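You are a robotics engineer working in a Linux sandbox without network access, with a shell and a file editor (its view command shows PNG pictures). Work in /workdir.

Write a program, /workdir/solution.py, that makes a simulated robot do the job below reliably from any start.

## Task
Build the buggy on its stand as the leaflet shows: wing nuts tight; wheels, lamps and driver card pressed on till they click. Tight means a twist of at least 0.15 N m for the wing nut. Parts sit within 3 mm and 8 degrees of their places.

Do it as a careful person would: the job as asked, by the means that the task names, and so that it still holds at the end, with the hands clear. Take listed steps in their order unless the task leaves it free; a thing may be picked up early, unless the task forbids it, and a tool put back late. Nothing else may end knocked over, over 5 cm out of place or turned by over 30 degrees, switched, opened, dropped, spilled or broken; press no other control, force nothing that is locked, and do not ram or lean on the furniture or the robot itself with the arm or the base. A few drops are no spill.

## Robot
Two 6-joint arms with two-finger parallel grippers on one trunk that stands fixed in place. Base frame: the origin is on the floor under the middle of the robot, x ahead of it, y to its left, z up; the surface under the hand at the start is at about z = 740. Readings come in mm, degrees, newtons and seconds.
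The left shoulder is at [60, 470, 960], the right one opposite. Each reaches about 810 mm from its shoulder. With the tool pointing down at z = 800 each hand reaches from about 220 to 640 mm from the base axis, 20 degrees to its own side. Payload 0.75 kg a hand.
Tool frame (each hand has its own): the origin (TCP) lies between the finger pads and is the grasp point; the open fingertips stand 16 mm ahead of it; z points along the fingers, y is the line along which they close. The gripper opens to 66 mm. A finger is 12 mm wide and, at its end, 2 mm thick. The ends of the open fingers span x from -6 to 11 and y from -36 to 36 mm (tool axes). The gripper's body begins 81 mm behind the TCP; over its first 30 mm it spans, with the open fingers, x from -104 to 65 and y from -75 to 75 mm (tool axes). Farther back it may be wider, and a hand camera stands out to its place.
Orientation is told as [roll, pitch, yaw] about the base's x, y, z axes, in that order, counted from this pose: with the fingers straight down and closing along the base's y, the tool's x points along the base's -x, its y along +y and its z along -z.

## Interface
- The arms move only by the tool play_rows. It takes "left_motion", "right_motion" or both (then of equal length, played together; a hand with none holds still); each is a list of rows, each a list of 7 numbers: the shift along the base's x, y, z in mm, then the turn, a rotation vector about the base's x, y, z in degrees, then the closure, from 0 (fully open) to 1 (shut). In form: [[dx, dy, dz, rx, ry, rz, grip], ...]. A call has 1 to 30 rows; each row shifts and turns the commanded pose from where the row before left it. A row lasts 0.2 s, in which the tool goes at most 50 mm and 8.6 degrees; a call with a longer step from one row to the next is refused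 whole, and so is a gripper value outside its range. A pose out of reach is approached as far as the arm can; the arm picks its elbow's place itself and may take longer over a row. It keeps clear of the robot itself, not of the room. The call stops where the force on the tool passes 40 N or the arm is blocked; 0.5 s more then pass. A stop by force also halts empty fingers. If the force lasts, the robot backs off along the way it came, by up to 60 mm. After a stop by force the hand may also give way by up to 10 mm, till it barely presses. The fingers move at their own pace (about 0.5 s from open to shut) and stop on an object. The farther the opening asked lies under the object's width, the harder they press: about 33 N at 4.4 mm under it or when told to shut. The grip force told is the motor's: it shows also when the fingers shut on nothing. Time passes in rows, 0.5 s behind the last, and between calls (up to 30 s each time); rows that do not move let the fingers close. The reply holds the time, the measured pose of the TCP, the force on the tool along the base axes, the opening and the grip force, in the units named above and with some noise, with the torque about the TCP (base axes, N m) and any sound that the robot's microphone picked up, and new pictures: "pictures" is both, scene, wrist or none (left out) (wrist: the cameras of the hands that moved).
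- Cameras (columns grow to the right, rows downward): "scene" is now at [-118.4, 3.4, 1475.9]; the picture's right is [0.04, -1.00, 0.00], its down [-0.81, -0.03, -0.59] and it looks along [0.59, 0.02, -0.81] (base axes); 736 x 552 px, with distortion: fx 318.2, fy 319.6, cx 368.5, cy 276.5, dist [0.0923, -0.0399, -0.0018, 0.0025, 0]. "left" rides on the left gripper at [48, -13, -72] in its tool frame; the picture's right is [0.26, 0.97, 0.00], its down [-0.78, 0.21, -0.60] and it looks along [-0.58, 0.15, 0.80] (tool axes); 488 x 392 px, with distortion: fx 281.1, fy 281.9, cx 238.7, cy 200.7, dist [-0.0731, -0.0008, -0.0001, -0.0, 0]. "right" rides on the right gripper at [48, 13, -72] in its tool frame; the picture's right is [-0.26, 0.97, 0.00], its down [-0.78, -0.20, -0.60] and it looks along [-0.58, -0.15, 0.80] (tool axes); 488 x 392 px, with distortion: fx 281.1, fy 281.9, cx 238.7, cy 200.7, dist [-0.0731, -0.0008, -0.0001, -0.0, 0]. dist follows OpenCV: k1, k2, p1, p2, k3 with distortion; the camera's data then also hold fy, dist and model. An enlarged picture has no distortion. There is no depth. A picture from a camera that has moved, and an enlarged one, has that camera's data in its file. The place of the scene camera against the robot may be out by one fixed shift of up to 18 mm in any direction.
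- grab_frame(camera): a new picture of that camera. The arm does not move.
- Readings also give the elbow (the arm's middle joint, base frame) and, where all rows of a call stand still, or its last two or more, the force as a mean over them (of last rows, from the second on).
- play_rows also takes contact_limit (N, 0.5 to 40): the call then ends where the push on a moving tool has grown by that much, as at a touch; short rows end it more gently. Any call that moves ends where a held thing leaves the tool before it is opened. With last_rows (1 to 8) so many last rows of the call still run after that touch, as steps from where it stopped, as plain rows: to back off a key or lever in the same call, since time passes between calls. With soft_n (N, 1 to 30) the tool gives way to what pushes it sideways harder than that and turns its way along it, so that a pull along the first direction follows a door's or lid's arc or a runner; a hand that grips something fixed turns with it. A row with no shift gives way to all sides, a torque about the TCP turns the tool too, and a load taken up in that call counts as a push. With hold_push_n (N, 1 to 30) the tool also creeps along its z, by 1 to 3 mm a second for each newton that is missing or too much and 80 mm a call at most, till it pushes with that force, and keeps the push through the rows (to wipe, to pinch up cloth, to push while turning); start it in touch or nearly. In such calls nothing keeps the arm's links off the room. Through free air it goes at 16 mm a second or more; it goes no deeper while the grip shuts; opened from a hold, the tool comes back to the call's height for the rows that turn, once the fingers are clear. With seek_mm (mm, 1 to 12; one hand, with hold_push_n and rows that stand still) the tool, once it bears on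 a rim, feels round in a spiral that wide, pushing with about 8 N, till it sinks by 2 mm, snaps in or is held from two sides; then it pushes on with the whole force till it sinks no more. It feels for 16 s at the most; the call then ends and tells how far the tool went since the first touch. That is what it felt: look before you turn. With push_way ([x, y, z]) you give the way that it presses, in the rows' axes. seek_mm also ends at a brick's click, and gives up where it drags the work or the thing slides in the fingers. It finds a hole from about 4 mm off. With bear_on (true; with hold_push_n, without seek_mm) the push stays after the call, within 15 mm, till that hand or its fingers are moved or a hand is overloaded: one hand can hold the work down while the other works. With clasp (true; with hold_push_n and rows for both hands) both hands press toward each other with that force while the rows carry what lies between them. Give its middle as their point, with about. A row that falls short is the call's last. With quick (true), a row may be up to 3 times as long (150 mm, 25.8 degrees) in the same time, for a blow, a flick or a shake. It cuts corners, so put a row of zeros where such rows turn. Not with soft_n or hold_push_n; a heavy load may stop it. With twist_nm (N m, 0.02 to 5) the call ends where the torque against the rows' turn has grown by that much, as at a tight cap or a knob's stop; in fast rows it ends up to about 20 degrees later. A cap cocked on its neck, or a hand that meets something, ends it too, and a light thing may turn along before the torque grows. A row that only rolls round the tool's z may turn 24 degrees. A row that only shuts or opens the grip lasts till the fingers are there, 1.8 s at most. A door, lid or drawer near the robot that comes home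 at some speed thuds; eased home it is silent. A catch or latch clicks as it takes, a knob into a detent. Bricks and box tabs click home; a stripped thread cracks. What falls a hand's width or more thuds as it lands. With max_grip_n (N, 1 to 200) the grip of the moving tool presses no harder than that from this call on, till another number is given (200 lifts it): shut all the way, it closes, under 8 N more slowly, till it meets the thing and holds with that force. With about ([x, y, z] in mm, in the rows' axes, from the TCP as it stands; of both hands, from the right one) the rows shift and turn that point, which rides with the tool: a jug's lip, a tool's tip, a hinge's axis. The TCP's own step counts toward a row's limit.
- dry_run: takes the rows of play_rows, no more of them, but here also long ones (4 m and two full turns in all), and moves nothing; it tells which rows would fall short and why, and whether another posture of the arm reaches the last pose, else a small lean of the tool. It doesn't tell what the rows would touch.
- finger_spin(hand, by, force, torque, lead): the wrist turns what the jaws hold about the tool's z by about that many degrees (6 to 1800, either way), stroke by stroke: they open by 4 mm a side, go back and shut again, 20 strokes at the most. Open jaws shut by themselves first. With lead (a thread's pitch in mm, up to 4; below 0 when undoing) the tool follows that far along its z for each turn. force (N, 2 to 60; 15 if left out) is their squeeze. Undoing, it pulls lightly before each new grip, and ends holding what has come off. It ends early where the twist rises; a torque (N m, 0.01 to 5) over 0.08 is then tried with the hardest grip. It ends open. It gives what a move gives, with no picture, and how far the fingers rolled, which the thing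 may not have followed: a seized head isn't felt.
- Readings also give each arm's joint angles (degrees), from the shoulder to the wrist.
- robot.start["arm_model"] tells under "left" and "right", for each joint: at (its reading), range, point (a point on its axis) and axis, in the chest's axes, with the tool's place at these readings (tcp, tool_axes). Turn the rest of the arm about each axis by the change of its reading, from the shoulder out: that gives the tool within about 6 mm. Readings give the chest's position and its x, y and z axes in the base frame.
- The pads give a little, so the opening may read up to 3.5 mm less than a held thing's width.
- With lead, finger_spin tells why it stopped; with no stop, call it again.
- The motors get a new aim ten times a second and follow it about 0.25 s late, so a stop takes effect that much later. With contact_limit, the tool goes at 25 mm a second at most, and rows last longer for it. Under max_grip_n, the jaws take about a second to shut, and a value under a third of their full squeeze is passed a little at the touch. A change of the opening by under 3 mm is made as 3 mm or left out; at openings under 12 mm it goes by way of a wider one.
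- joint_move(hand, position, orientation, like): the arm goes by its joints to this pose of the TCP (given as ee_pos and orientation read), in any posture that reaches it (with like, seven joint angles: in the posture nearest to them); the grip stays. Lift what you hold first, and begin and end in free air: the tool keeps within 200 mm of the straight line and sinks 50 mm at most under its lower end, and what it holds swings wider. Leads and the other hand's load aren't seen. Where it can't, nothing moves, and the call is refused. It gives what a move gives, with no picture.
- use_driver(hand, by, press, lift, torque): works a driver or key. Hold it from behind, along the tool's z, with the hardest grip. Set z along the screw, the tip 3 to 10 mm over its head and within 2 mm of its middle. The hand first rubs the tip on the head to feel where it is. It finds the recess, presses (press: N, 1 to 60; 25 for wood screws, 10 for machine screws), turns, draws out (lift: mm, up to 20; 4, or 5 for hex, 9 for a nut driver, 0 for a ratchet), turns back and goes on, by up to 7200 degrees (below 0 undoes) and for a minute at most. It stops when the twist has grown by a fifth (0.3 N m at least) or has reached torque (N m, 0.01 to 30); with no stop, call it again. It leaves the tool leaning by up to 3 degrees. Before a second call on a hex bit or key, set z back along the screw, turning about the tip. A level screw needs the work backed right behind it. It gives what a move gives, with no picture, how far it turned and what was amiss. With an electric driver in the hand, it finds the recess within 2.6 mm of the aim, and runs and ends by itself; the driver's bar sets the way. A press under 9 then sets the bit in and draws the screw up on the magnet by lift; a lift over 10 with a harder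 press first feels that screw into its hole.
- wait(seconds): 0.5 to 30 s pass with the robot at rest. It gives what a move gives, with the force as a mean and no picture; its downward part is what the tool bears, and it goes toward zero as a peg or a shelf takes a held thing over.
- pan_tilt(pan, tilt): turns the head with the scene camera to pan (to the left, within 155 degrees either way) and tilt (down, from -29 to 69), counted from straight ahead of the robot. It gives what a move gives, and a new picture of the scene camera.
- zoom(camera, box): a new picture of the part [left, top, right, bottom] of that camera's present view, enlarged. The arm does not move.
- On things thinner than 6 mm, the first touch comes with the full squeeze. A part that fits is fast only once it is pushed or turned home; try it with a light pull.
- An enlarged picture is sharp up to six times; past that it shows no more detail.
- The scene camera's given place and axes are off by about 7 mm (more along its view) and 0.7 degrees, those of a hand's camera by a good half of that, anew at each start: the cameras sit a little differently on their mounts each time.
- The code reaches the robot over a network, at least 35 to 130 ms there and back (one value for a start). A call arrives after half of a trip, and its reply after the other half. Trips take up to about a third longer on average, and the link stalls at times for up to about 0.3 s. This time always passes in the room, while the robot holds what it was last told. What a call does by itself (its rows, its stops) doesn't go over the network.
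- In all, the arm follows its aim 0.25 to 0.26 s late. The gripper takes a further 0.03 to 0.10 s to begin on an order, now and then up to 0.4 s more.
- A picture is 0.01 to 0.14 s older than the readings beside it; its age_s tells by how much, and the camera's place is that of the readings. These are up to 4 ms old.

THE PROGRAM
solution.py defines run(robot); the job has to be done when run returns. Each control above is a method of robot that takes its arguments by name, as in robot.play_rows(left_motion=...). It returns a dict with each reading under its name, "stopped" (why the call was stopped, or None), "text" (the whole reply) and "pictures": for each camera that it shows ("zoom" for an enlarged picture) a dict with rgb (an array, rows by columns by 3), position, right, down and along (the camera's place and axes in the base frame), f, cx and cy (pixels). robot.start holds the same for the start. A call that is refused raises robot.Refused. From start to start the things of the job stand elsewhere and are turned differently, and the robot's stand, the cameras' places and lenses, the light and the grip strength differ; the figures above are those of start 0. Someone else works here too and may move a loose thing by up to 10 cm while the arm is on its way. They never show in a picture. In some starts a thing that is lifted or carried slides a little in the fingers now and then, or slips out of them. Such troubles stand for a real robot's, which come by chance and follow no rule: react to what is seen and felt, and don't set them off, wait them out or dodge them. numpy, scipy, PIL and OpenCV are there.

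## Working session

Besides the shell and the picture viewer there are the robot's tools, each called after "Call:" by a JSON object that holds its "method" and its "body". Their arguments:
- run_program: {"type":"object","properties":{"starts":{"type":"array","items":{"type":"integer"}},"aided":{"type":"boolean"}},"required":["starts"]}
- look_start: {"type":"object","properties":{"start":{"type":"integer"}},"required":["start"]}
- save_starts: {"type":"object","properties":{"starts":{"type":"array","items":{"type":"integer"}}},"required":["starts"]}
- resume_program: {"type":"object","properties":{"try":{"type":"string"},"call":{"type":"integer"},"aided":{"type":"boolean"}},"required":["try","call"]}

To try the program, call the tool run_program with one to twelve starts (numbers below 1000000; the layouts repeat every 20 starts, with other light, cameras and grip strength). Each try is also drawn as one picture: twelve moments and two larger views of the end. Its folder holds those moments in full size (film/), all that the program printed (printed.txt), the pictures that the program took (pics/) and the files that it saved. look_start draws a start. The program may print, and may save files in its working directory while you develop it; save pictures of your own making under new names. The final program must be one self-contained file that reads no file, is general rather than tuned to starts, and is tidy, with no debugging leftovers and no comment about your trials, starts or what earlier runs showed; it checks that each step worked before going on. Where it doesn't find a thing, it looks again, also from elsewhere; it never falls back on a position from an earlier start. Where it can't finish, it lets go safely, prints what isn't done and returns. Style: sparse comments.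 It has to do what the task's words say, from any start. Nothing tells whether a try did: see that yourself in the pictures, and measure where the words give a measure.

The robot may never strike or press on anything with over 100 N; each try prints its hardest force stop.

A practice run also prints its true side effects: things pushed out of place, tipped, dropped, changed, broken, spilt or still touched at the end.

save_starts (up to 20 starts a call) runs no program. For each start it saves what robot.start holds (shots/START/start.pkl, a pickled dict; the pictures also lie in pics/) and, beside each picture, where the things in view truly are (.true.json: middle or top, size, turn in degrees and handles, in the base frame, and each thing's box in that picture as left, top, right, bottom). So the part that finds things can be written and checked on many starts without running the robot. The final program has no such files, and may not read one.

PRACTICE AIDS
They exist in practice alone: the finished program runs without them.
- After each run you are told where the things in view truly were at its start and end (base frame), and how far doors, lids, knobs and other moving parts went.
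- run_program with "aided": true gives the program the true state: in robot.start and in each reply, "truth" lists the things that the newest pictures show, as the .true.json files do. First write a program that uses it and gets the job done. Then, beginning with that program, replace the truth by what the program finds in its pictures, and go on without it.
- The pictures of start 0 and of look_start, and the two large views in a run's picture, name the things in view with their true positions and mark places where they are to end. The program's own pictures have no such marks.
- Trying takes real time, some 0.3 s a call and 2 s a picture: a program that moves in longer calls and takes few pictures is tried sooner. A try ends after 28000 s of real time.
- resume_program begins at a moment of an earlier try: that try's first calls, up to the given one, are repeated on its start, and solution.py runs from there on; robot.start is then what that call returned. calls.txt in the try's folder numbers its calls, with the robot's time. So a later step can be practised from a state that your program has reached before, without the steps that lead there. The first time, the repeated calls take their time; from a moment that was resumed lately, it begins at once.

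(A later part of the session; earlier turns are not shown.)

```bash
cd /workdir && cat src/10_math.py src/60_plan.py src/45_hand.py
```

```text
import math

import cv2
import numpy as np
from scipy.optimize import linprog, nnls
from scipy.spatial.transform import Rotation

X, Y, Z = np.eye(3)
RAD = math.pi / 180
DOWN = np.diag([-1.0, 1.0, -1.0])


def vec(*a):
    return np.array(a, float)


def norm(v):
    return float(np.linalg.norm(v))


def unit(v):
    return v / max(norm(v), 1e-12)


def rot(v):
    return cv2.Rodrigues(np.asarray(v, float) * RAD)[0]


def rotvec(R):
    v = vec(R[2, 1] - R[1, 2], R[0, 2] - R[2, 0], R[1, 0] - R[0, 1])
    a = math.atan2(norm(v), R[0, 0] + R[1, 1] + R[2, 2] - 1)
    return unit(v) * a / RAD if a < 3 else Rotation.from_matrix(R).as_rotvec(degrees=True)


def angle(a, b):
    return math.degrees(math.acos(min(1.0, max(-1.0, float(unit(a) @ unit(b))))))


def pose(p=(0, 0, 0), R=None):
    T = np.eye(4)
    T[:3, 3] = p
    if R is not None:
        T[:3, :3] = R
    return T


def inv(T):
    return pose(-T[:3, :3].T @ T[:3, 3], T[:3, :3].T)


def apply(T, P):
    return np.asarray(P, float) @ T[:3, :3].T + T[:3, 3]


def shifted(T, d):
    return pose(T[:3, 3] + d, T[:3, :3])


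def motion(d, about):
    """Rigid motion by shift d[:3] and turn d[3:] about a point."""
    R = rot(d[3:])
    return pose(about + d[:3] - R @ about, R)


def between(A, B, about=None):
    """The shift and turn that take pose A to pose B."""
    about = A[:3, 3] if about is None else about
    M = B @ inv(A)
    return np.r_[apply(M, about) - about, rotvec(M[:3, :3])]


def spread(shift, turn, R=np.eye(3)):
    """Square root of a pose covariance, from deviations along the axes of R."""
    L = np.zeros((6, 6))
    L[:3, :3] = R * (np.ones(3) * shift)
    L[3:, 3:] = R * (np.ones(3) * turn)
    return L
# ---------------------------------------------------------------- planning

# What stands round the board: the leaflet, the cloth and the wall; and the robot's own trunk, in the base frame.
ROOM = Shape([box(200, 400, -290, 290, TABLE_Z, 320, WHITE), box(130, 400, -650, -450, TABLE_Z, 50, TEAL),
              box(-400, 500, 670, 800, TABLE_Z, 800, WHITE)])
TRUNK = Shape([box(-300, 180, -650, 650, 700, 835, DARK)] + [rod((60, 470 * s), 85, 835, 1000, DARK) for s in BOTH])
REGRASP = 5.0
# The share of the usual margins that is still asked for once a part is in the hand.
HELD = 0.3


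class Grasps:
    """All the ways to pinch a kind of part: tool poses in the part's frame, widths and costs."""
    made = {}

    def __init__(self, kind):
        poses, widths, costs = [], [], []
        for point, axis, width, past in kind.pinches:
            first = unit(np.cross(axis, X if abs(axis[2]) > 0.9 else Z))
            for y in (axis, -axis):
                for R in turns(axis, 7.5):
                    R = np.array([np.cross(y, R @ first), y, R @ first]).T
                    G = pose(point - R @ (TIP - Z * past), R)
                    if clearance(apply(G, hand_points(width + 1)), [(kind.shape, np.eye(4))], HAND_SLACK * 0.3) > 0:
                        aside = norm(point - kind.shape.solids[0].centre) / kind.shape.radius
                        poses.append(G)
                        widths.append(width)
                        end_on = 0 if kind.axis is None else (R[:, 2] @ kind.axis) ** 2 + 4 * (axis @ kind.axis) ** 2
                        flimsy = 1.5 * (3 - past) if kind is MAST else 4.0 * (np.abs(axis).max() < 0.99)
                        costs.append(2 * aside ** 2 + end_on + flimsy)
        self.G, self.width, self.cost = np.array(poses), np.array(widths), np.array(costs)

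    @classmethod
    def of(cls, kind):
        if kind not in cls.made:
            cls.made[kind] = cls(kind)
        return cls.made[kind]


def strain(arm, T, spare=1.0):
    """How awkward these tool poses are for an arm: infinite where it cannot take them with so much to spare."""
    q, d = inverse(arm.side, arm.board @ T)
    sight = -(T[..., 2, :3] @ unit(TIP - LENS))
    cost = (np.maximum(d - 545, 0) / 24) ** 2 + (np.maximum(0.8 - sight, 0) / 0.2) ** 2 + 1.5 * (1 + T[..., 2, 2])
    cost += (np.maximum(25 - q[..., 4], 0) / 8) ** 2 + (np.maximum(abs(q[..., 5]) - 110, 0) / 50) ** 2
    return np.where(within(q, d, np.multiply.outer(spare, vec(6, 2.5, 4, 20, 6, 17)), 603 - 6 * spare), cost, np.inf)


def off_ground(T, floor):
    """Whether the fingertips and the palm's corners stay over a flat."""
    corners = np.r_[PALM.points, [(x, y, 16) for x in (-1, 9) for y in (-5, 5)]]
    return (T[..., 2, :3] @ corners.T + T[..., 2, 3:]).min(-1) > floor


class Stance:
    """A tool pose at a part, with the opening and the way by which the empty fingers come or go."""

    def __init__(self, T, opening, back, room):
        self.T, self.opening, self.back = T, opening, back
        self.cost = 0.35 * (4 - room) ** 1.5 + 2 * max(0, 1.6 - room)
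        self.room = room  #dev


def stance(arm, T, width, own, things, way=None, travel=8.0, spare=1.0):
    """The roomiest stance at tool pose T, or None. The part, held, moves `travel` against `way` from there."""
    def room(U, opening, against):
        return clearance(apply(U, hand_points(opening)), against, HAND_SLACK * spare, 4)

    carried = shifted(T, -travel * (-Z if way is None else way))
    least = min(room(T, width + 5, things), 4 if way is None else room(carried, width + 1, things))
    if least < 0.7 * spare or not np.isfinite(strain(arm, carried, spare)):
        return None
    for opening in (min(width + 16, WIDE), min(width + 10, WIDE), width + 5):
        if opening > width + 5 and room(T, opening, things) < least - 0.7:
            continue
        for back in (Z, unit(Z - T[:3, 2]), -T[:3, 2]):
            if all(room(shifted(T, back * d), opening, things * (d > 0) + own) > spare for d in (0, 7, 16, 30)):
                return Stance(T, opening, back, least)
    return None


class Leg:
    """One carry: the arm takes the part as at `take` and leaves it at the pose `to` as at `leave`."""

    def __init__(self, arm, width, take, leave, to, last, cost):
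        self.arm, self.width, self.take, self.leave, self.to, self.last, self.cost = arm, width, take, leave, to, last, cost


def free_spots(kind, things):
    """Poses in which a part can be set down on the mat."""
    spots = [vec(x, y, 0) for x, ys in ((-133, (0, 60, 130, 210, 300)), (-60, (95, 180, 280, 370)), (20, (110, 190, 270)))
             for y in {s * y for y in ys for s in BOTH}]
    found = []
    for rest, R in enumerate(kind.rests[:kind.steady]):
        upright = [S for S in kind.twins if R[2, :3] @ S[:3, :3] @ R[2, :3] > 0.99]
        outline = apply(R, kind.outline)
        outline = outline[outline[:, 2] < outline[:, 2].min() + 12] * (1, 1, 0) + Z * 6
        for at in spots:
            roomy = clearance((at + Z * 6)[None], things, 0, 99) > kind.shape.radius + 12
            for yaw in np.arange(0, 360 / len(upright), 15):
                P = apply(pose(at, about_z(yaw)), outline)
                if (np.abs(P[:, :2]) < MAT - 3).all() and (roomy or clearance(P, things) > 5.9):
                    found.append(lying(kind, rest, at, yaw))
    return np.array(found).reshape(-1, 4, 4)


class Planner:
    """Finds the easiest way to bring a part from `start` to one of the goals, by regrasps if need be.

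    An entry is one grasp by one arm at one place. Node 0 is the start, node 1 the goals, the others are spots on the mat.
    With `held`, a grasp and its width, the part is in the first arm's hand.
    """
    SKEWS = [(0, 0)] + [(tilt, twist) for tilt in (0, 8, -8, 16, -16) for twist in (0, 12, -12, 24, -24) if tilt or twist]

    def __init__(self, kind, arms, things, held=None, shun=lambda arm, T, node: 0, spare=1.0):
        self.kind, self.arms, self.things, self.held, self.shun = kind, arms, things, held, shun
        table = Grasps.of(kind)
        self.G, self.width, self.extra, self.spare = table.G, table.width, table.cost, np.full(len(table.G), spare)
        if held:
            self.G, self.width = np.r_[self.G, [held[0]]], np.r_[self.width, held[1]]
            self.extra, self.spare = np.r_[self.extra, 0], np.r_[self.spare, HELD]
        self.places, self.rows, self.seen = [], [], {}

    def grasps(self, k, skew):
        """A hand may come askew to a light part, which turns as the fingers shut."""
        tilt, twist = self.SKEWS[skew]
        G = self.G[k] @ motion(vec(0, 0, 0, tilt, 0, twist), TIP)
        G[..., :3, 3] -= G[..., :3, 2] * self.width[k][..., None] / 2 * abs(tilt) * RAD
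        return G

    def add(self, poses, nodes, floor, skew=0):
        twins, count = self.kind.twins, len(self.G)
        poses, nodes = np.repeat(poses, len(twins), 0) @ np.tile(twins, (len(poses), 1, 1)), np.repeat(nodes, len(twins))
        levels, group = np.unique(poses[:, 2].round(3), axis=0, return_inverse=True)
        G, (tilt, twist) = self.grasps(np.arange(count), skew), self.SKEWS[skew]
        for j in range(len(levels)):
            i = np.nonzero(group.ravel() == j)[0]
            k = np.nonzero(off_ground(poses[i[0]] @ G, floor))[0]
            for a, arm in enumerate(self.arms):
                cost = strain(arm, poses[i, None] @ G[k], self.spare[k]) + self.extra[k] / 2
                cost += (skew > 0) + (tilt / 8) ** 2 + 0.7 * (twist / 12) ** 2
                cost += np.select([nodes[i, None] > 1, nodes[i, None] > 0], [REGRASP / 2, 1.5 * (1 + G[k, :3, 2] @ poses[i[0], 2, :3])])
                ii, kk = np.nonzero(np.isfinite(cost) & ~(bool(self.held and a) & (k == count - 1)))
                self.rows.append(np.c_[len(self.places) + i[ii], nodes[i[ii]], a * count + k[kk], cost[ii, kk], ii * 0 + skew])
        self.places.extend(poses)

    def check(self, row):
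        place, node, (a, k) = self.places[int(row[0])], int(row[1]), divmod(int(row[2]), len(self.G))
        T = place @ self.grasps(k, int(row[4]))
        key = (a, node, self.spare[k], *T[:3].round(1).ravel())
        if key not in self.seen:
            entry = self.entry if node == 1 else (None, 8)
            self.seen[key] = stance(self.arms[a], T, self.width[k], [(self.kind.shape, place)], self.things, *entry, self.spare[k])
        return self.seen[key]

    def solve(self, best):
        """The first leg of the best chain of entries, unless `best` is better. Stances are checked as they come up."""
        E = np.concatenate(self.rows)
        node, key, cost = E[:, 1].astype(int), E[:, 2].astype(int), E[:, 3].copy()
        checked = (node == 0) & bool(self.held)
        for turn in range(400):
            path, total = cheapest(node, key, cost)
            todo = [i for i in path if not checked[i]]
            if not path or best and total >= best.cost:
                break
            if not todo:
                a, k = divmod(key[path[0]], len(self.G))
                leg = Leg(self.arms[a], self.width[k], None if self.held else self.check(E[path[0]]), self.check(E[path[1]]),
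                          self.places[int(E[path[1], 0])], len(path) == 2, total)
                leg.skew = inv(self.G[k]) @ self.grasps(k, int(E[path[0], 4]))
                leg.info = [(self.arms[key[i] // len(self.G)].name[0], round(cost[i], 1), E[i]) for i in path], self.places, self.G  #dev
                return leg
            near = [0.02 * turn if node[i] < 2 else 1e-6 for i in todo]
            alike = [np.nonzero((node == node[i]) & ~checked & (abs(cost - cost[i]) < 1e-6 + d))[0] for i, d in zip(todo, near)]
            for i in np.unique(np.concatenate(alike)):
                s, checked[i] = self.check(E[i]), True
                cost[i] += np.inf if s is None else s.cost + self.shun(self.arms[key[i] // len(self.G)], s.T, node[i])
        return best

    def plan(self, start, goals, way=-Z, travel=0.0):
        self.entry = way, travel + 3
        self.add(np.array(goals), np.ones(len(goals)), 0)
        if self.held:
            self.rows.append(np.array([[0, 0, len(self.G) - 1, 0, 0]]))
        else:
            self.add(start[None], np.zeros(1), TABLE_Z)
        best = self.solve(None)
        if best is None or best.cost > REGRASP + 3:
            spots = free_spots(self.kind, self.things)
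            self.add(spots, np.arange(len(spots)) + 2, 1.0)
            best = self.solve(best)
        if not self.held and (best is None or best.take.cost + float(strain(best.arm, best.take.T)) > 5):
            for skew in range(1, len(self.SKEWS)):
                self.add(start[None], np.zeros(1), TABLE_Z, skew)
            best = self.solve(best)
        return best


def cheapest(node, key, cost):
    """The cheapest chain of entries from node 0 to node 1; entries with the same key are joined by a carry."""
    value = np.full(max(node.max(initial=0), 1) + 1, np.inf)
    value[1] = 0
    for _ in range(3 if len(value) > 2 else 1):
        onward = np.full(key.max(initial=0) + 1, np.inf)
        landing = np.where(node > 0, cost + value[node], np.inf)
        np.minimum.at(onward, key, landing)
        leaving = cost + onward[key]
        value[:] = np.inf
        np.minimum.at(value, node, leaving)
        value[1] = 0
    path, at = [], 0
    while at != 1 and np.isfinite(value[0]) and len(path) < 6:
        i = np.where(node == at, leaving, np.inf).argmin()
        j = np.where(key == key[i], landing, np.inf).argmin()
        path, at = path + [i, j], node[j]
    return path, value[0]
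# ---------------------------------------------------------------- gripper and arm geometry

TIP = vec(4.2, 0, 16)
WIDE = 66.0
LENS = vec(48, 0, -72)
UPPER, FORE, HAND, CROOK = math.hypot(59.55, 300), 300.0, 199.75, math.degrees(math.atan2(59.55, 300))
STIFFNESS = vec(1.38, 4.6, 4.0, 1.36, 0.645, 0.55)  # N m for a degree
LIMITS = np.array([[-175, 175], [-104, 70], [2, 178], [-175, 175], [10, 126], [-175, 175]], float)


def make_finger(s):
    blade = Solid([[(-0.9, 0, 16), (9.2, 0, 16), (9.2, s * 1.5, 16), (-0.9, s * 1.5, 16)],
                   [(-19.6, s * 5.2, -33), (18.4, s * 5.2, -33), (18.4, s * 23.5, -33), (-19.6, s * 23.5, -33)]], GRIPPER)
    blade.smooth[:] = True
    bulge = [(-19.9, -33), (18.4, -33), (27, -40), (31, -48), (27, -57), (-24, -57), (-29, -48)]
    return Shape([blade, prism(bulge, s * 5, s * 29, GRIPPER, 'y', trust=0), box(-22, 21, s * 6, s * 28, -74, -57, GRIPPER, trust=0)])


FINGERS = {s: make_finger(s) for s in BOTH}
PALM = Shape([box(-22, 20, -75, 75, -102, -73, GRIPPER), box(-33, 20, -60, 60, -102, -90, GRIPPER),
              box(38, 68, -28, 28, -96, -66, GRIPPER), box(18, 60, -22, 22, -120, -90, GRIPPER),
              box(-38, 18, -20, 20, -134, -100, GRIPPER), box(-115, -38, -24, 24, -140, -93, GRIPPER),
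              box(-28, 28, -36, 36, -230, -134, GRIPPER)])
FINGER_SKIN = np.concatenate([skin(s, gap) for s, gap in zip(FINGERS[1].solids, (3.5, 9, 12))])
PALM_SKIN = np.concatenate([skin(s, 14) for s in PALM.solids])


def hand_points(opening):
    one = FINGER_SKIN + Y * opening / 2
    return np.r_[one, one * (1, -1, 1), PALM_SKIN]


# The farther from the fingertips, the less well a point's place is known.
HAND_SLACK = np.clip((10 - hand_points(0)[:, 2]) * 0.055, 0, 7)


def finger_things(T, opening):
    return [(FINGERS[s], T @ pose(s * Y * opening / 2)) for s in BOTH]


def clearance(points, things, slack=0.0, enough=8.0):
    """The least distance from the points, less their slack, to the things; no more than `enough`."""
    least, reach = enough, enough + np.max(slack)
    slack = np.broadcast_to(slack, len(points))
    lo, hi = points.min(0) - reach, points.max(0) + reach
    for shape, T in things:
        c = apply(T, shape.centre)
        if norm(c - np.clip(c, lo, hi)) > shape.radius:
            continue
        P = (points - T[:3, 3]) @ T[:3, :3]
        near = ((P > shape.lo - reach) & (P < shape.hi + reach)).all(1)
        if not near.any():
            continue
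        P, give = P[near], slack[near]
        for j in np.nonzero(((shape.los < P.max(0) + reach) & (shape.his > P.min(0) - reach)).all(1))[0]:
            s = shape.solids[j]
            least = min(least, ((P @ s.n.T - s.d).max(1) - give).min())
    return float(least)


def about_z(a):
    c, s = math.cos(a * RAD), math.sin(a * RAD)
    return np.array([[c, -s, 0], [s, c, 0], [0, 0, 1]])


def about_y(a):
    c, s = math.cos(a * RAD), math.sin(a * RAD)
    return np.array([[c, 0, s], [0, 1, 0], [-s, 0, c]])


def forward(side, q):
    """The tool's pose in the base frame, and its Jacobian about the TCP for degrees."""
    shoulder = vec(60, 470 * side, 960)
    A = about_z(-side * q[0])
    B = A @ about_y(q[1])
    C = B @ about_y(q[2])
    D = C @ about_z(-side * q[3])
    R = D @ about_y(q[4]) @ about_z(-side * q[5])
    elbow = shoulder + B @ vec(59.55, 0, 300)
    wrist = elbow + C[:, 2] * FORE
    tcp = wrist + R[:, 2] * HAND
    axes = np.array([-side * Z, A[:, 1], A[:, 1], -side * C[:, 2], D[:, 1], -side * R[:, 2]])
    levers = tcp - np.array([shoulder, shoulder, elbow, wrist, wrist, wrist])
    return pose(tcp, R), np.c_[np.cross(axes, levers) * RAD, axes].T


def inverse(side, T):
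    """Joint angles for one or many tool poses in the base frame, and the wrist's distance from the shoulder."""
    R = T[..., :3, :3]
    W = T[..., :3, 3] - R[..., 2] * HAND - vec(60, 470 * side, 960)
    d = np.linalg.norm(W, axis=-1)
    az, dip = np.arctan2(W[..., 1], W[..., 0]), np.arccos(W[..., 2] / d)
    a = np.arccos(np.clip((UPPER ** 2 + d ** 2 - FORE ** 2) / (2 * UPPER * d), -1, 1))
    b = np.arccos(np.clip((FORE ** 2 + d ** 2 - UPPER ** 2) / (2 * FORE * d), -1, 1))
    ca, sa, cb, sb = [v[..., None] for v in (np.cos(az), np.sin(az), np.cos(dip + b), np.sin(dip + b))]
    u, v, w = ca * R[..., 0, :] + sa * R[..., 1, :], ca * R[..., 1, :] - sa * R[..., 0, :], R[..., 2, :]
    u, w = cb * u - sb * w, sb * u + cb * w
    q = [-side * az, dip - a - CROOK * RAD, a + b + CROOK * RAD, -side * np.arctan2(v[..., 2], u[..., 2]),
         np.arccos(np.clip(w[..., 2], -1, 1)), -side * np.arctan2(w[..., 1], -w[..., 0])]
    return np.stack(q, -1) / RAD, d


def within(q, d, margin=0.0, reach=603.0):
    return ((q >= LIMITS[:, 0] + margin) & (q <= LIMITS[:, 1] - margin)).all(-1) & (d < reach)
```

```bash
cd /workdir && cat src/40_models.py dev.py build.py
```

```text
# ---------------------------------------------------------------- the kit
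# Lengths are in mm. The world frame is the board's: origin on the middle of the mat, x away from the robot.

BLUE, TAN, DARK, TYRE, RED = (65, 100, 150), (190, 170, 120), (58, 58, 64), (48, 46, 46), (130, 36, 42)
YELLOW, STEEL, WHITE, TEAL = (218, 172, 38), (125, 128, 133), (210, 208, 202), (64, 136, 141)
GREEN, AMBER, GREY, HOLE = (55, 120, 75), (215, 118, 30), (92, 92, 98), (18, 20, 24)
GOLD, PINK, TABLE, GRIPPER = (225, 185, 70), (130, 100, 112), (122, 122, 124), (40, 40, 43)
MAT, TABLE_Z, MAT_HEIGHT = vec(170, 420), -9.0, 749.0
MAST_HOLDER = vec(116.2, -341, 0)
BOTH = (1, -1)


def walls(x, y, hx, hy, wx, wy, h, colour):
    return [box(x - hx, x + hx, y - hy, y - hy + wy, 0, h, colour), box(x - hx, x + hx, y + hy - wy, y + hy, 0, h, colour),
            box(x - hx, x - hx + wx, y - hy + wy, y + hy - wy, 0, h, colour),
            box(x + hx - wx, x + hx, y - hy + wy, y + hy - wy, 0, h, colour)]


def block(x, y, hx, hy, z0, z1, colour, **kw):
    return box(x - hx, x + hx, y - hy, y + hy, z0, z1, colour, **kw)


def rounded(x0, x1, hy, z0, z1, c, colour):
    def ring(i, z):
        a, b, y, k = x0 + i, x1 - i, hy - i, c - 0.586 * i
        return [(a + k, -y, z), (b - k, -y, z), (b, k - y, z), (b, y - k, z), (b - k, y, z), (a + k, y, z), (a, y - k, z),
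                (a, k - y, z)]
    solid = Solid([ring(c, z0), ring(0, z0 + c), ring(0, z1 - c), ring(c, z1)], colour)
    solid.smooth[:] = True
    return solid


def make_board():
    solids = [block(0, 0, *MAT, -0.3, 0, BLUE), block(0, 0, *MAT, TABLE_Z, -0.3, TAN, trust=0.1),
              rod(MAST_HOLDER, 10, 0, 15.7, TAN)]
    for s in BOTH:
        solids += [block(20.3 + s * 109.2, 0, 3.6, 20, 0, 20, TAN), block(20.3, s * 49.3, 20, 2.9, 0, 20, TAN),
                   block(35.6 + s * 3.5, -351.2, 2, 17, 0, 7.7, TAN), block(18.3, 341.3 + s * 25.1, 48.3, 3, 0, 8, TAN)]
        solids += [block(x + s * 16, y, 1.7, 11, 0, 5, TAN, trust=0.2) for x in (-102, -12) for y in (134.2, -134.2)]
    return Shape(solids, [[(x, -400, 0), (x, 400, 0)] for x in range(-160, 161, 20)] +
                 [[(-160, y, 0), (160, y, 0)] for y in range(-400, 401, 20)])


def make_chassis():
    solids = [block(0, 0, 105.2, 46, -4, 0, TAN), rod((91.9, 0), 8, 0, 15, DARK), rod((91.9, 0), 4.4, 15, 15.02, HOLE)]
    solids += walls(-18.15, 0, 4.8, 18.8, 3.3, 2, 7.7, (250, 248, 240)) + walls(15.1, 0, 11.85, 16.3, 2.5, 2.5, 9.85, DARK)
    for a in BOTH:
        solids += [block(a * 55.5, 0, 5.8, 17.9, 0, 21.5, DARK), rod((a * 55.5, 0), 2.5, 21.5, 39, STEEL, sides=12, trust=0.5),
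                   rod((-94.7, a * 30), 2.45, 0, 18.5, (110, 110, 110), sides=12, trust=0.5)]
        for b in BOTH:
            solids += walls(a * 41.85, b * 33.2, 34.95, 12.65, 2.6, 2.6, 5.6, DARK)
            solids.append(rod((a * 55.5, b * 13.55), 2, 21.5, 28, STEEL, sides=12, trust=0.2))
    return Shape(solids)


BOARD, CHASSIS = make_board(), make_chassis()
TABLE_TOP = Shape([box(-220, 500, -700, 680, -40, TABLE_Z, TABLE, trust=0)])
ON_STAND = pose((20.3, 0, 21))


def turns(axis, step, span=360):
    return [rot(axis * a) for a in np.arange(0, span, step)]


class Kind:
    """A type of part.

    rests: the ways it lies on a flat, of which the first `steady` are fit to set it down in.
    pinches: (point, closing axis, width, how far the fingertips pass the point).
    twins: turns that leave it the same.
    keys: the points that have to line up with its seat.
    """

    def __init__(self, name, solids, rests, steady, pinches, twins=(np.eye(3),), axis=None, keys=((0, 0, 0),)):
        self.name, self.steady, self.pinches, self.axis = name, steady, pinches, axis
        self.shape = Shape(solids, shiny=all(tuple(s.colour) == STEEL for s in solids))
        self.twins, self.keys = np.array([pose(R=R) for R in twins]), vec(*keys)
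        self.outline = skin(box(*np.c_[self.shape.lo, self.shape.hi].ravel(), DARK), 6)
        self.rests = [pose(-(R @ solids[0].centre) * (1, 1, 0) - Z * (self.shape.points @ R[2]).min(), R) for R in rests]

    def turn(self, A, B):
        """The least angle between two poses of such a part."""
        trace = np.einsum('ij,nji->n', A[:3, :3].T @ B[:3, :3], self.twins[:, :3, :3]).max()
        return math.degrees(math.acos(np.clip((trace - 1) / 2, -1, 1)))


def make_motor():
    t = np.linspace(-1, 1, 5) * math.asin(0.77)
    can = [(10 * s * math.sin(a), 10 * s * math.cos(a)) for s in BOTH for a in t]
    solids = [rounded(-10.9, 26, 9.35, -11.2, 11.2, 1.2, YELLOW), box(42.7, 46.1, -8.3, 8.3, -10.2, 10.2, WHITE, trust=0.4),
              prism(can, 26, 45, (138, 152, 162), 'x', curved=True, trust=0.4),
              prism(can, 45, 50.2, (150, 154, 156), 'x', curved=True, trust=0.4),
              rod((0, 0), 4.5, 50.2, 52.4, (150, 154, 156), 'x', sides=12, trust=0.3),
              rod((0, 0), 4.2, 9.35, 14.5, (180, 135, 20), 'y', sides=16),
              lathe((0, 0), [(2.7, 14.5), (2.7, 22), (2, 23.2)], (195, 190, 190), 'y', sides=12)]
    pinches = [((x, 0, z), Y, 18.7, 0) for x, h in ((13, 2), (20, 2), (21, 5.5), (-6, 6.5)) for z in (-h, h)]
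    pinches += [((35.5, 0, 0), Y, 15.4, 1), ((18, 0, 0), Z, 22.4, 2)]
    return Kind('motor', solids, [np.eye(3), rot(X * 180), rot(X * 90), rot(Y * -90), rot(X * -55), rot(X * -125)], 3, pinches,
                keys=[(-10, 0, 0), (46, 0, 0)])


def make_plank(name, hx, hy, hz, holes, colour):
    solids = [block(0, 0, hx, hy, -hz, hz, colour)] + [rod((0, y), r, -hz - 0.02, hz + 0.02, HOLE, sides=16) for y, r in holes]
    pinches = [((0, y, 0), X, 2 * hx, 1.5) for y in (0, 8, -8, 20, -20, 32, -32)] + [((0, 0, 0), Z, 2 * hz, 1.5)]
    pinches += [((0, y, 0), unit(vec(hx, 0, z)), 2 * math.hypot(hx, hz), 2.5) for y in (0, hy - 7, 7 - hy) for z in (-hz, hz)]
    return Kind(name, solids, [np.eye(3), rot(Y * 90), rot(Y * 34)], 2, pinches,
                [np.eye(3), rot(X * 180), rot(Y * 180), rot(Z * 180)], keys=[(0, y, 0) for y, _ in holes[-2:]])


def make_nut():
    wing = [(5, 1.2), (7, 1.2), (14, 7.2), (14, 15), (10.2, 16), (4.2, 7.2)]
    solids = [rod((0, 0), 5.8, 0, 7.2, STEEL, sides=16), rod((0, 0), 2.8, -0.02, 7.22, STEEL, sides=16)]
    solids += [prism([(s * x, z) for x, z in wing], -1.2, 1.2, STEEL, 'y') for s in BOTH]
    rests = [np.eye(3), rot(X * 90), rot(X * 113), rot(Y * 130.6)]
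    return Kind('wing nut', solids, rests, 2, [((0, 0, 10.5), X, 28, 0.7), ((0, 0, 4.5), Y, 11.2, 0.5)], turns(Z, 180))


def make_wheel():
    solids = [rod((0, 0), 6.8, -8.9, 8.8, RED, 'y', sides=16), rod((0, 0), 22.4, 5.5, 8.9, RED, 'y', sides=32),
              rod((0, 0), 3.2, -8.92, -8.8, (60, 18, 20), 'y', sides=12, trust=0.5)]
    for k in range(12):
        t = (k + np.linspace(0, 1, 4)) * 30 * RAD
        arc = np.c_[np.cos(t), np.sin(t)]
        solids.append(prism(np.r_[arc * 26.05, arc[[3, 0]] * 22.3], -7.8, 7.8, TYRE, 'y', curved=True))
    return Kind('wheel', solids, [rot(X * -90), np.eye(3), rot(X * 87)], 1, [((0, 0, 0), X, 52, 4)], turns(Y, 15), axis=Y)


def make_lamp():
    solids = [rod((0, 0), 7, 0, 8.9, (198, 196, 192)),
              lathe((0, 0), [(6.9, 8.9), (6.8, 12), (5.3, 15), (3.1, 17), (1, 17.8)], AMBER, sides=16)]
    pinches = [((0, 0, 7.5), Y, 14, 1.5), ((0, 0, 8.9), Z, 17.8, 2.5)]
    return Kind('lamp', solids, [np.eye(3), rot(Y * 90)], 2, pinches, turns(Z, 15), axis=Z)


def make_card():
    solids = [block(0, 0, 0.8, 15.1, 0, 42.2, GREEN), block(0, 0, 6, 9.2, 22.5, 40.5, (66, 66, 72))]
    solids += [block(0, (k - 2.5) * 4.7, 0.83, 1.4, 1, 9.3, GOLD, trust=0.5) for k in range(6)]
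    pinches = [((0, 0, 31.5), X, 12, 1.5), ((0, 0, 31.5), Y, 30.2, 1), ((0, 0, 22), Y, 30.2, 1)]
    return Kind('driver card', solids, [rot(Y * 90), rot(Y * 103), rot(X * 90)], 1, pinches, turns(Z, 180),
                keys=[(0, 15, 0), (0, -15, 0)])


def make_battery():
    solids = [rounded(-8.7, 8.7, 13.1, 0, 44.8, 0.6, (32, 40, 54)), block(0, 0, 8.73, 12.5, 30.4, 44, (40, 130, 85)),
              block(0, 0, 8.1, 13.13, 30.4, 44, (40, 130, 85), trust=0.3)]
    solids += [rod((0, s * 6.5), 3.4, 44.8, 48, (100, 100, 105), sides=12, trust=0.3) for s in BOTH]
    pinches = [((0, 0, z), axis, width, 1) for z in (24, 36) for axis, width in ((X, 17.4), (Y, 26.2))]
    return Kind('battery', solids, [np.eye(3), rot(Y * 90), rot(X * 90)], 3, pinches, turns(Z, 180),
                keys=[(0, 13, 0), (0, -13, 0)])


def make_mast():
    solids = [rod((0, 0), 4, 0, 104.5, (135, 122, 92), sides=16), rod((0, 0), 4.05, 82, 102, PINK, sides=16, trust=0.4),
              box(4, 30, -0.5, 0.5, 82, 102, PINK)]
    pinches = [((0, 0, z), R @ X, 8, 3) for z in (36, 66) for R in turns(Z, 15, 180)]
    pinches += [((0, 0, z), X, 8, past) for z in (50, 66) for past in (1.5, 0.3, -1)]
    return Kind('flag mast', solids, [rot(X * 90), rot(X * -90), np.eye(3)], 2, pinches)


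MOTOR, NUT, WHEEL, LAMP = make_motor(), make_nut(), make_wheel(), make_lamp()
CARD, BATTERY, MAST = make_card(), make_battery(), make_mast()
BAR = make_plank('clamp bar', 8, 42, 3, [(0, 3), (13.55, 2.65), (-13.55, 2.65)], TEAL)
BUMPER = make_plank('bumper', 9, 46, 6, [(30, 3.15), (-30, 3.15)], GREY)


class Seat:
    """Where a part belongs on the chassis: it enters along `way` and goes in by `travel`."""

    def __init__(self, name, kind, at, travel, R=None, way=-Z, click=False, drop=0.0, room=0.5):
        self.name, self.kind, self.T, self.travel, self.way, self.click = name, kind, pose(at, R), travel, way, click
        self.drop, self.room = drop, room
        self.part, self.fast = None, False


def make_seats():
    """The seats in the leaflet's order."""
    ends, sides = {1: 'rear', -1: 'front'}, {1: 'left', -1: 'right'}
    corners = [(a, b, f'{ends[a]} {sides[b]}') for a in BOTH for b in BOTH]
    seats = [Seat(f'{name} motor', MOTOR, (a * 62.6, b * 33.2, 11.2), 5.6, np.diag([-a, b, -a * b]), room=1.2) for a, b, name in corners]
    seats += [Seat(f'{ends[a]} clamp bar', BAR, (a * 55.5, 0, 25.4), 16.6) for a in BOTH]
    seats += [Seat(f'{ends[a]} wing nut', NUT, (a * 55.5, 0, 28.4), 10.6, drop=6) for a in BOTH]
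    seats += [Seat(f'{name} wheel', WHEEL, (a * 62.6, b * 56.8, 11.2), 8.5, np.diag([b, b, 1]), -b * Y, True)
              for a, b, name in corners]
    seats.append(Seat('bumper', BUMPER, (-94.7, 0, 6), 18.5, drop=8))
    seats += [Seat(f'{sides[b]} lamp', LAMP, (-94.7, b * 30, 12), 6.5, click=True) for b in BOTH]
    return seats + [Seat('driver card', CARD, (-18.15, 0, 0), 7.7, click=True), Seat('battery', BATTERY, (15.1, 0, 0), 9.85),
                    Seat('flag mast', MAST, (91.9, 0, 0), 15)]
import os,pickle,time,json,atexit
import numpy as np,cv2
CFG=json.load(open('/workdir/cfg.json'))
UPTO=CFG.get('upto',99)
G=None; N=0; T=0; T0=time.time(); MOVES=[]; SN=0; LIVE=False
def fmt(a):
    if isinstance(a,(float,np.floating)): return '%.2f'%a
    if isinstance(a,np.ndarray): return '['+' '.join('%.1f'%x for x in a.ravel())+']'
    return str(a)
def note(*a):
    line='%d %.0fs '%(N,T)+' '.join(map(fmt,a))
    if LIVE: open('log.txt','a').write(line+'\n')
    else: print(line)
def count(r):
    global N,T
    N+=1
    if r and 'time' in r:
        T=r['time']
        if r.get('stopped'): note('STOP',r['stopped'][:200])
        s=[v for k,v in r.items() if 'sound' in k or 'hear' in k or 'micro' in k]
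        if s: note('SOUND',s)
        for k in r:
            if k not in KEYS: KEYS.add(k); note('key',k,str(r[k])[:80]) if len(KEYS)>26 else 0
KEYS=set()
def move(arm,before,piece,free,opt):
    pickle.dump(dict(n=N,side=arm.side,before=before,aims=np.array(piece),after=arm.q,free=free,opt=opt,lead=arm.play.lead(arm.q),band=arm.play.band.copy(),held=bool(arm.part),F=arm.force,M=arm.moment),open('moves.pkl','ab'))
def snap(v,movers,others,tag):
    if not LIVE or not CFG.get('snap',1): return
    os.makedirs('dbg',exist_ok=True)
    pickle.dump(dict(T=v.T,movers=[(name(s),T) for s,T in movers],others=[(name(s),T) for s,T in others],f=v.f,c=v.c,png=cv2.imencode('.jpg',v.rgb[...,::-1],[1,97])[1]),open('dbg/%04d_%s.pkl'%(N,tag),'wb'))
def name(s):
    for k,o in G.items():
        if o is s: return k
        if getattr(o,'shape',None) is s and hasattr(o,'pinches'): return k+'.shape'
    for k in (1,-1):
        if G['FINGERS'][k] is s: return 'FINGERS[%d]'%k
class P(pickle.Pickler):
    def persistent_id(s,o):
        if o is s.robot: return 'robot'
        if isinstance(o,type) or type(o).__name__ in('Kind','Shape'):
            for k,v in G.items():
                if v is o and (not isinstance(o,type) or o.__module__==G['Cell'].__module__): return k
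class U(pickle.Unpickler):
    def persistent_load(s,k): return s.robot if k=='robot' else G[k]
def checkpoint(cell,tag,**kw):
    cell.kw=kw
    r,cell.reply=cell.reply,None
    with open('ck_%d.pkl'%N,'wb') as f:
        p=P(f); p.robot=cell.robot; p.dump((cell,N))
    cell.reply=r
    note('CHECKPOINT',tag,'real %.0f'%(time.time()-T0))
def load(path,robot,g):
    global G; G=g
    u=U(open(path,'rb')); u.robot=robot
    cell,n=u.load()
    fresh=g['make_seats']()
    for s,f in zip(cell.seats,fresh):
        for k,v in f.__dict__.items():
            if k not in('part','fast') or not hasattr(s,k): setattr(s,k,v)
    for k,v in dict(table=np.eye(4),clicks=0,failures=[],ghosts=[],landmark=(cell.bearings.board(),cell.bearings.board())).items():
        if not hasattr(cell,k): setattr(cell,k,v)
    for a in cell.arms:
        if not hasattr(a,'braced'): a.braced=None
    return cell,n
def resume(robot,g):
    global G,N,LIVE,T,T0; G=g; LIVE=True; N=0; T0=time.time()
    if robot.start['time']<0.01: return None
    cell,N=load('/workdir/runs/'+CFG['resume'],robot,g); cell.reply=robot.start
    if 'left_ee_pos' in robot.start:
        for a in cell.arms: a.hear(robot.start)
    return cell

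def seats(cell):
    if 'seats' in CFG: return [cell.seats[int(i)] for i in str(CFG['seats']).split(',')]
    return [s for s in cell.seats[:UPTO] if not getattr(s,'done',False)]

def run(robot,g):
    import traceback
    if 'plain' in CFG:
        resume(robot,g); return False
    cell=resume(robot,g); bad=[]
    def guard(f):
        def step():
            try: f()
            except g['Trouble']: raise
            except Exception as e:
                if not isinstance(e,(ValueError,TypeError,IndexError,AttributeError,NameError,KeyError,ZeroDivisionError,np.linalg.LinAlgError,cv2.error)): raise
                note('BUG',traceback.format_exc()[-900:]); print('BUG',repr(e)[:100]); raise g['Trouble']('bug')
        return step
    if cell is None:
        cell=g['Cell'](robot)
        if not g['persist'](cell,guard(lambda:g['begin'](cell)),3): return True
    if not any(s.part for s in cell.seats):
        g['persist'](cell,guard(lambda:g['draw_near'](cell)),3); checkpoint(cell,'DONE near')
    for seat in seats(cell):
        t=T
        if time.time()-T0>CFG.get('cap',3000): note('CAP'); break
        if not g['persist'](cell,guard(lambda:g['fill'](cell,seat)),CFG.get('tries',4)):
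            bad.append(seat.name); note('GIVEN UP',seat.name)
            try: g['clear_hands'](cell)
            except g['Trouble']: pass
        seat.done=True
        checkpoint(cell,'DONE %s took %.0f'%(seat.name,T-t))
        if len(bad)>=CFG.get('bad',1): break
    g['persist'](cell,guard(lambda:g['withdraw'](cell)),2)
    print('given up:',bad,'sim %.0f real %.0f'%(T,time.time()-T0)); return True
import glob,sys,json,re
final='final' in sys.argv
cfg={}
for a in sys.argv[1:]:
    if '=' in a:
        k,v=a.split('=',1); cfg[k]=int(v) if v.lstrip('-').isdigit() else v
json.dump(cfg,open('/workdir/cfg.json','w'))
src='\n\n'.join(open(f).read() for f in sorted(glob.glob('/workdir/src/*.py')))
if final:
    src=''.join(l for l in src.splitlines(True) if not l.rstrip().endswith('#dev'))
    assert 'dev.' not in src
else:
    src="import sys; sys.path.insert(0,'/workdir'); import dev\n"+src
    if 'exp' in cfg: src+='\n'+open('/workdir/'+cfg['exp']).read()
open('/workdir/solution.py','w').write(src); compile(src,'solution.py','exec'); print('built',cfg,len(src.splitlines()))
```

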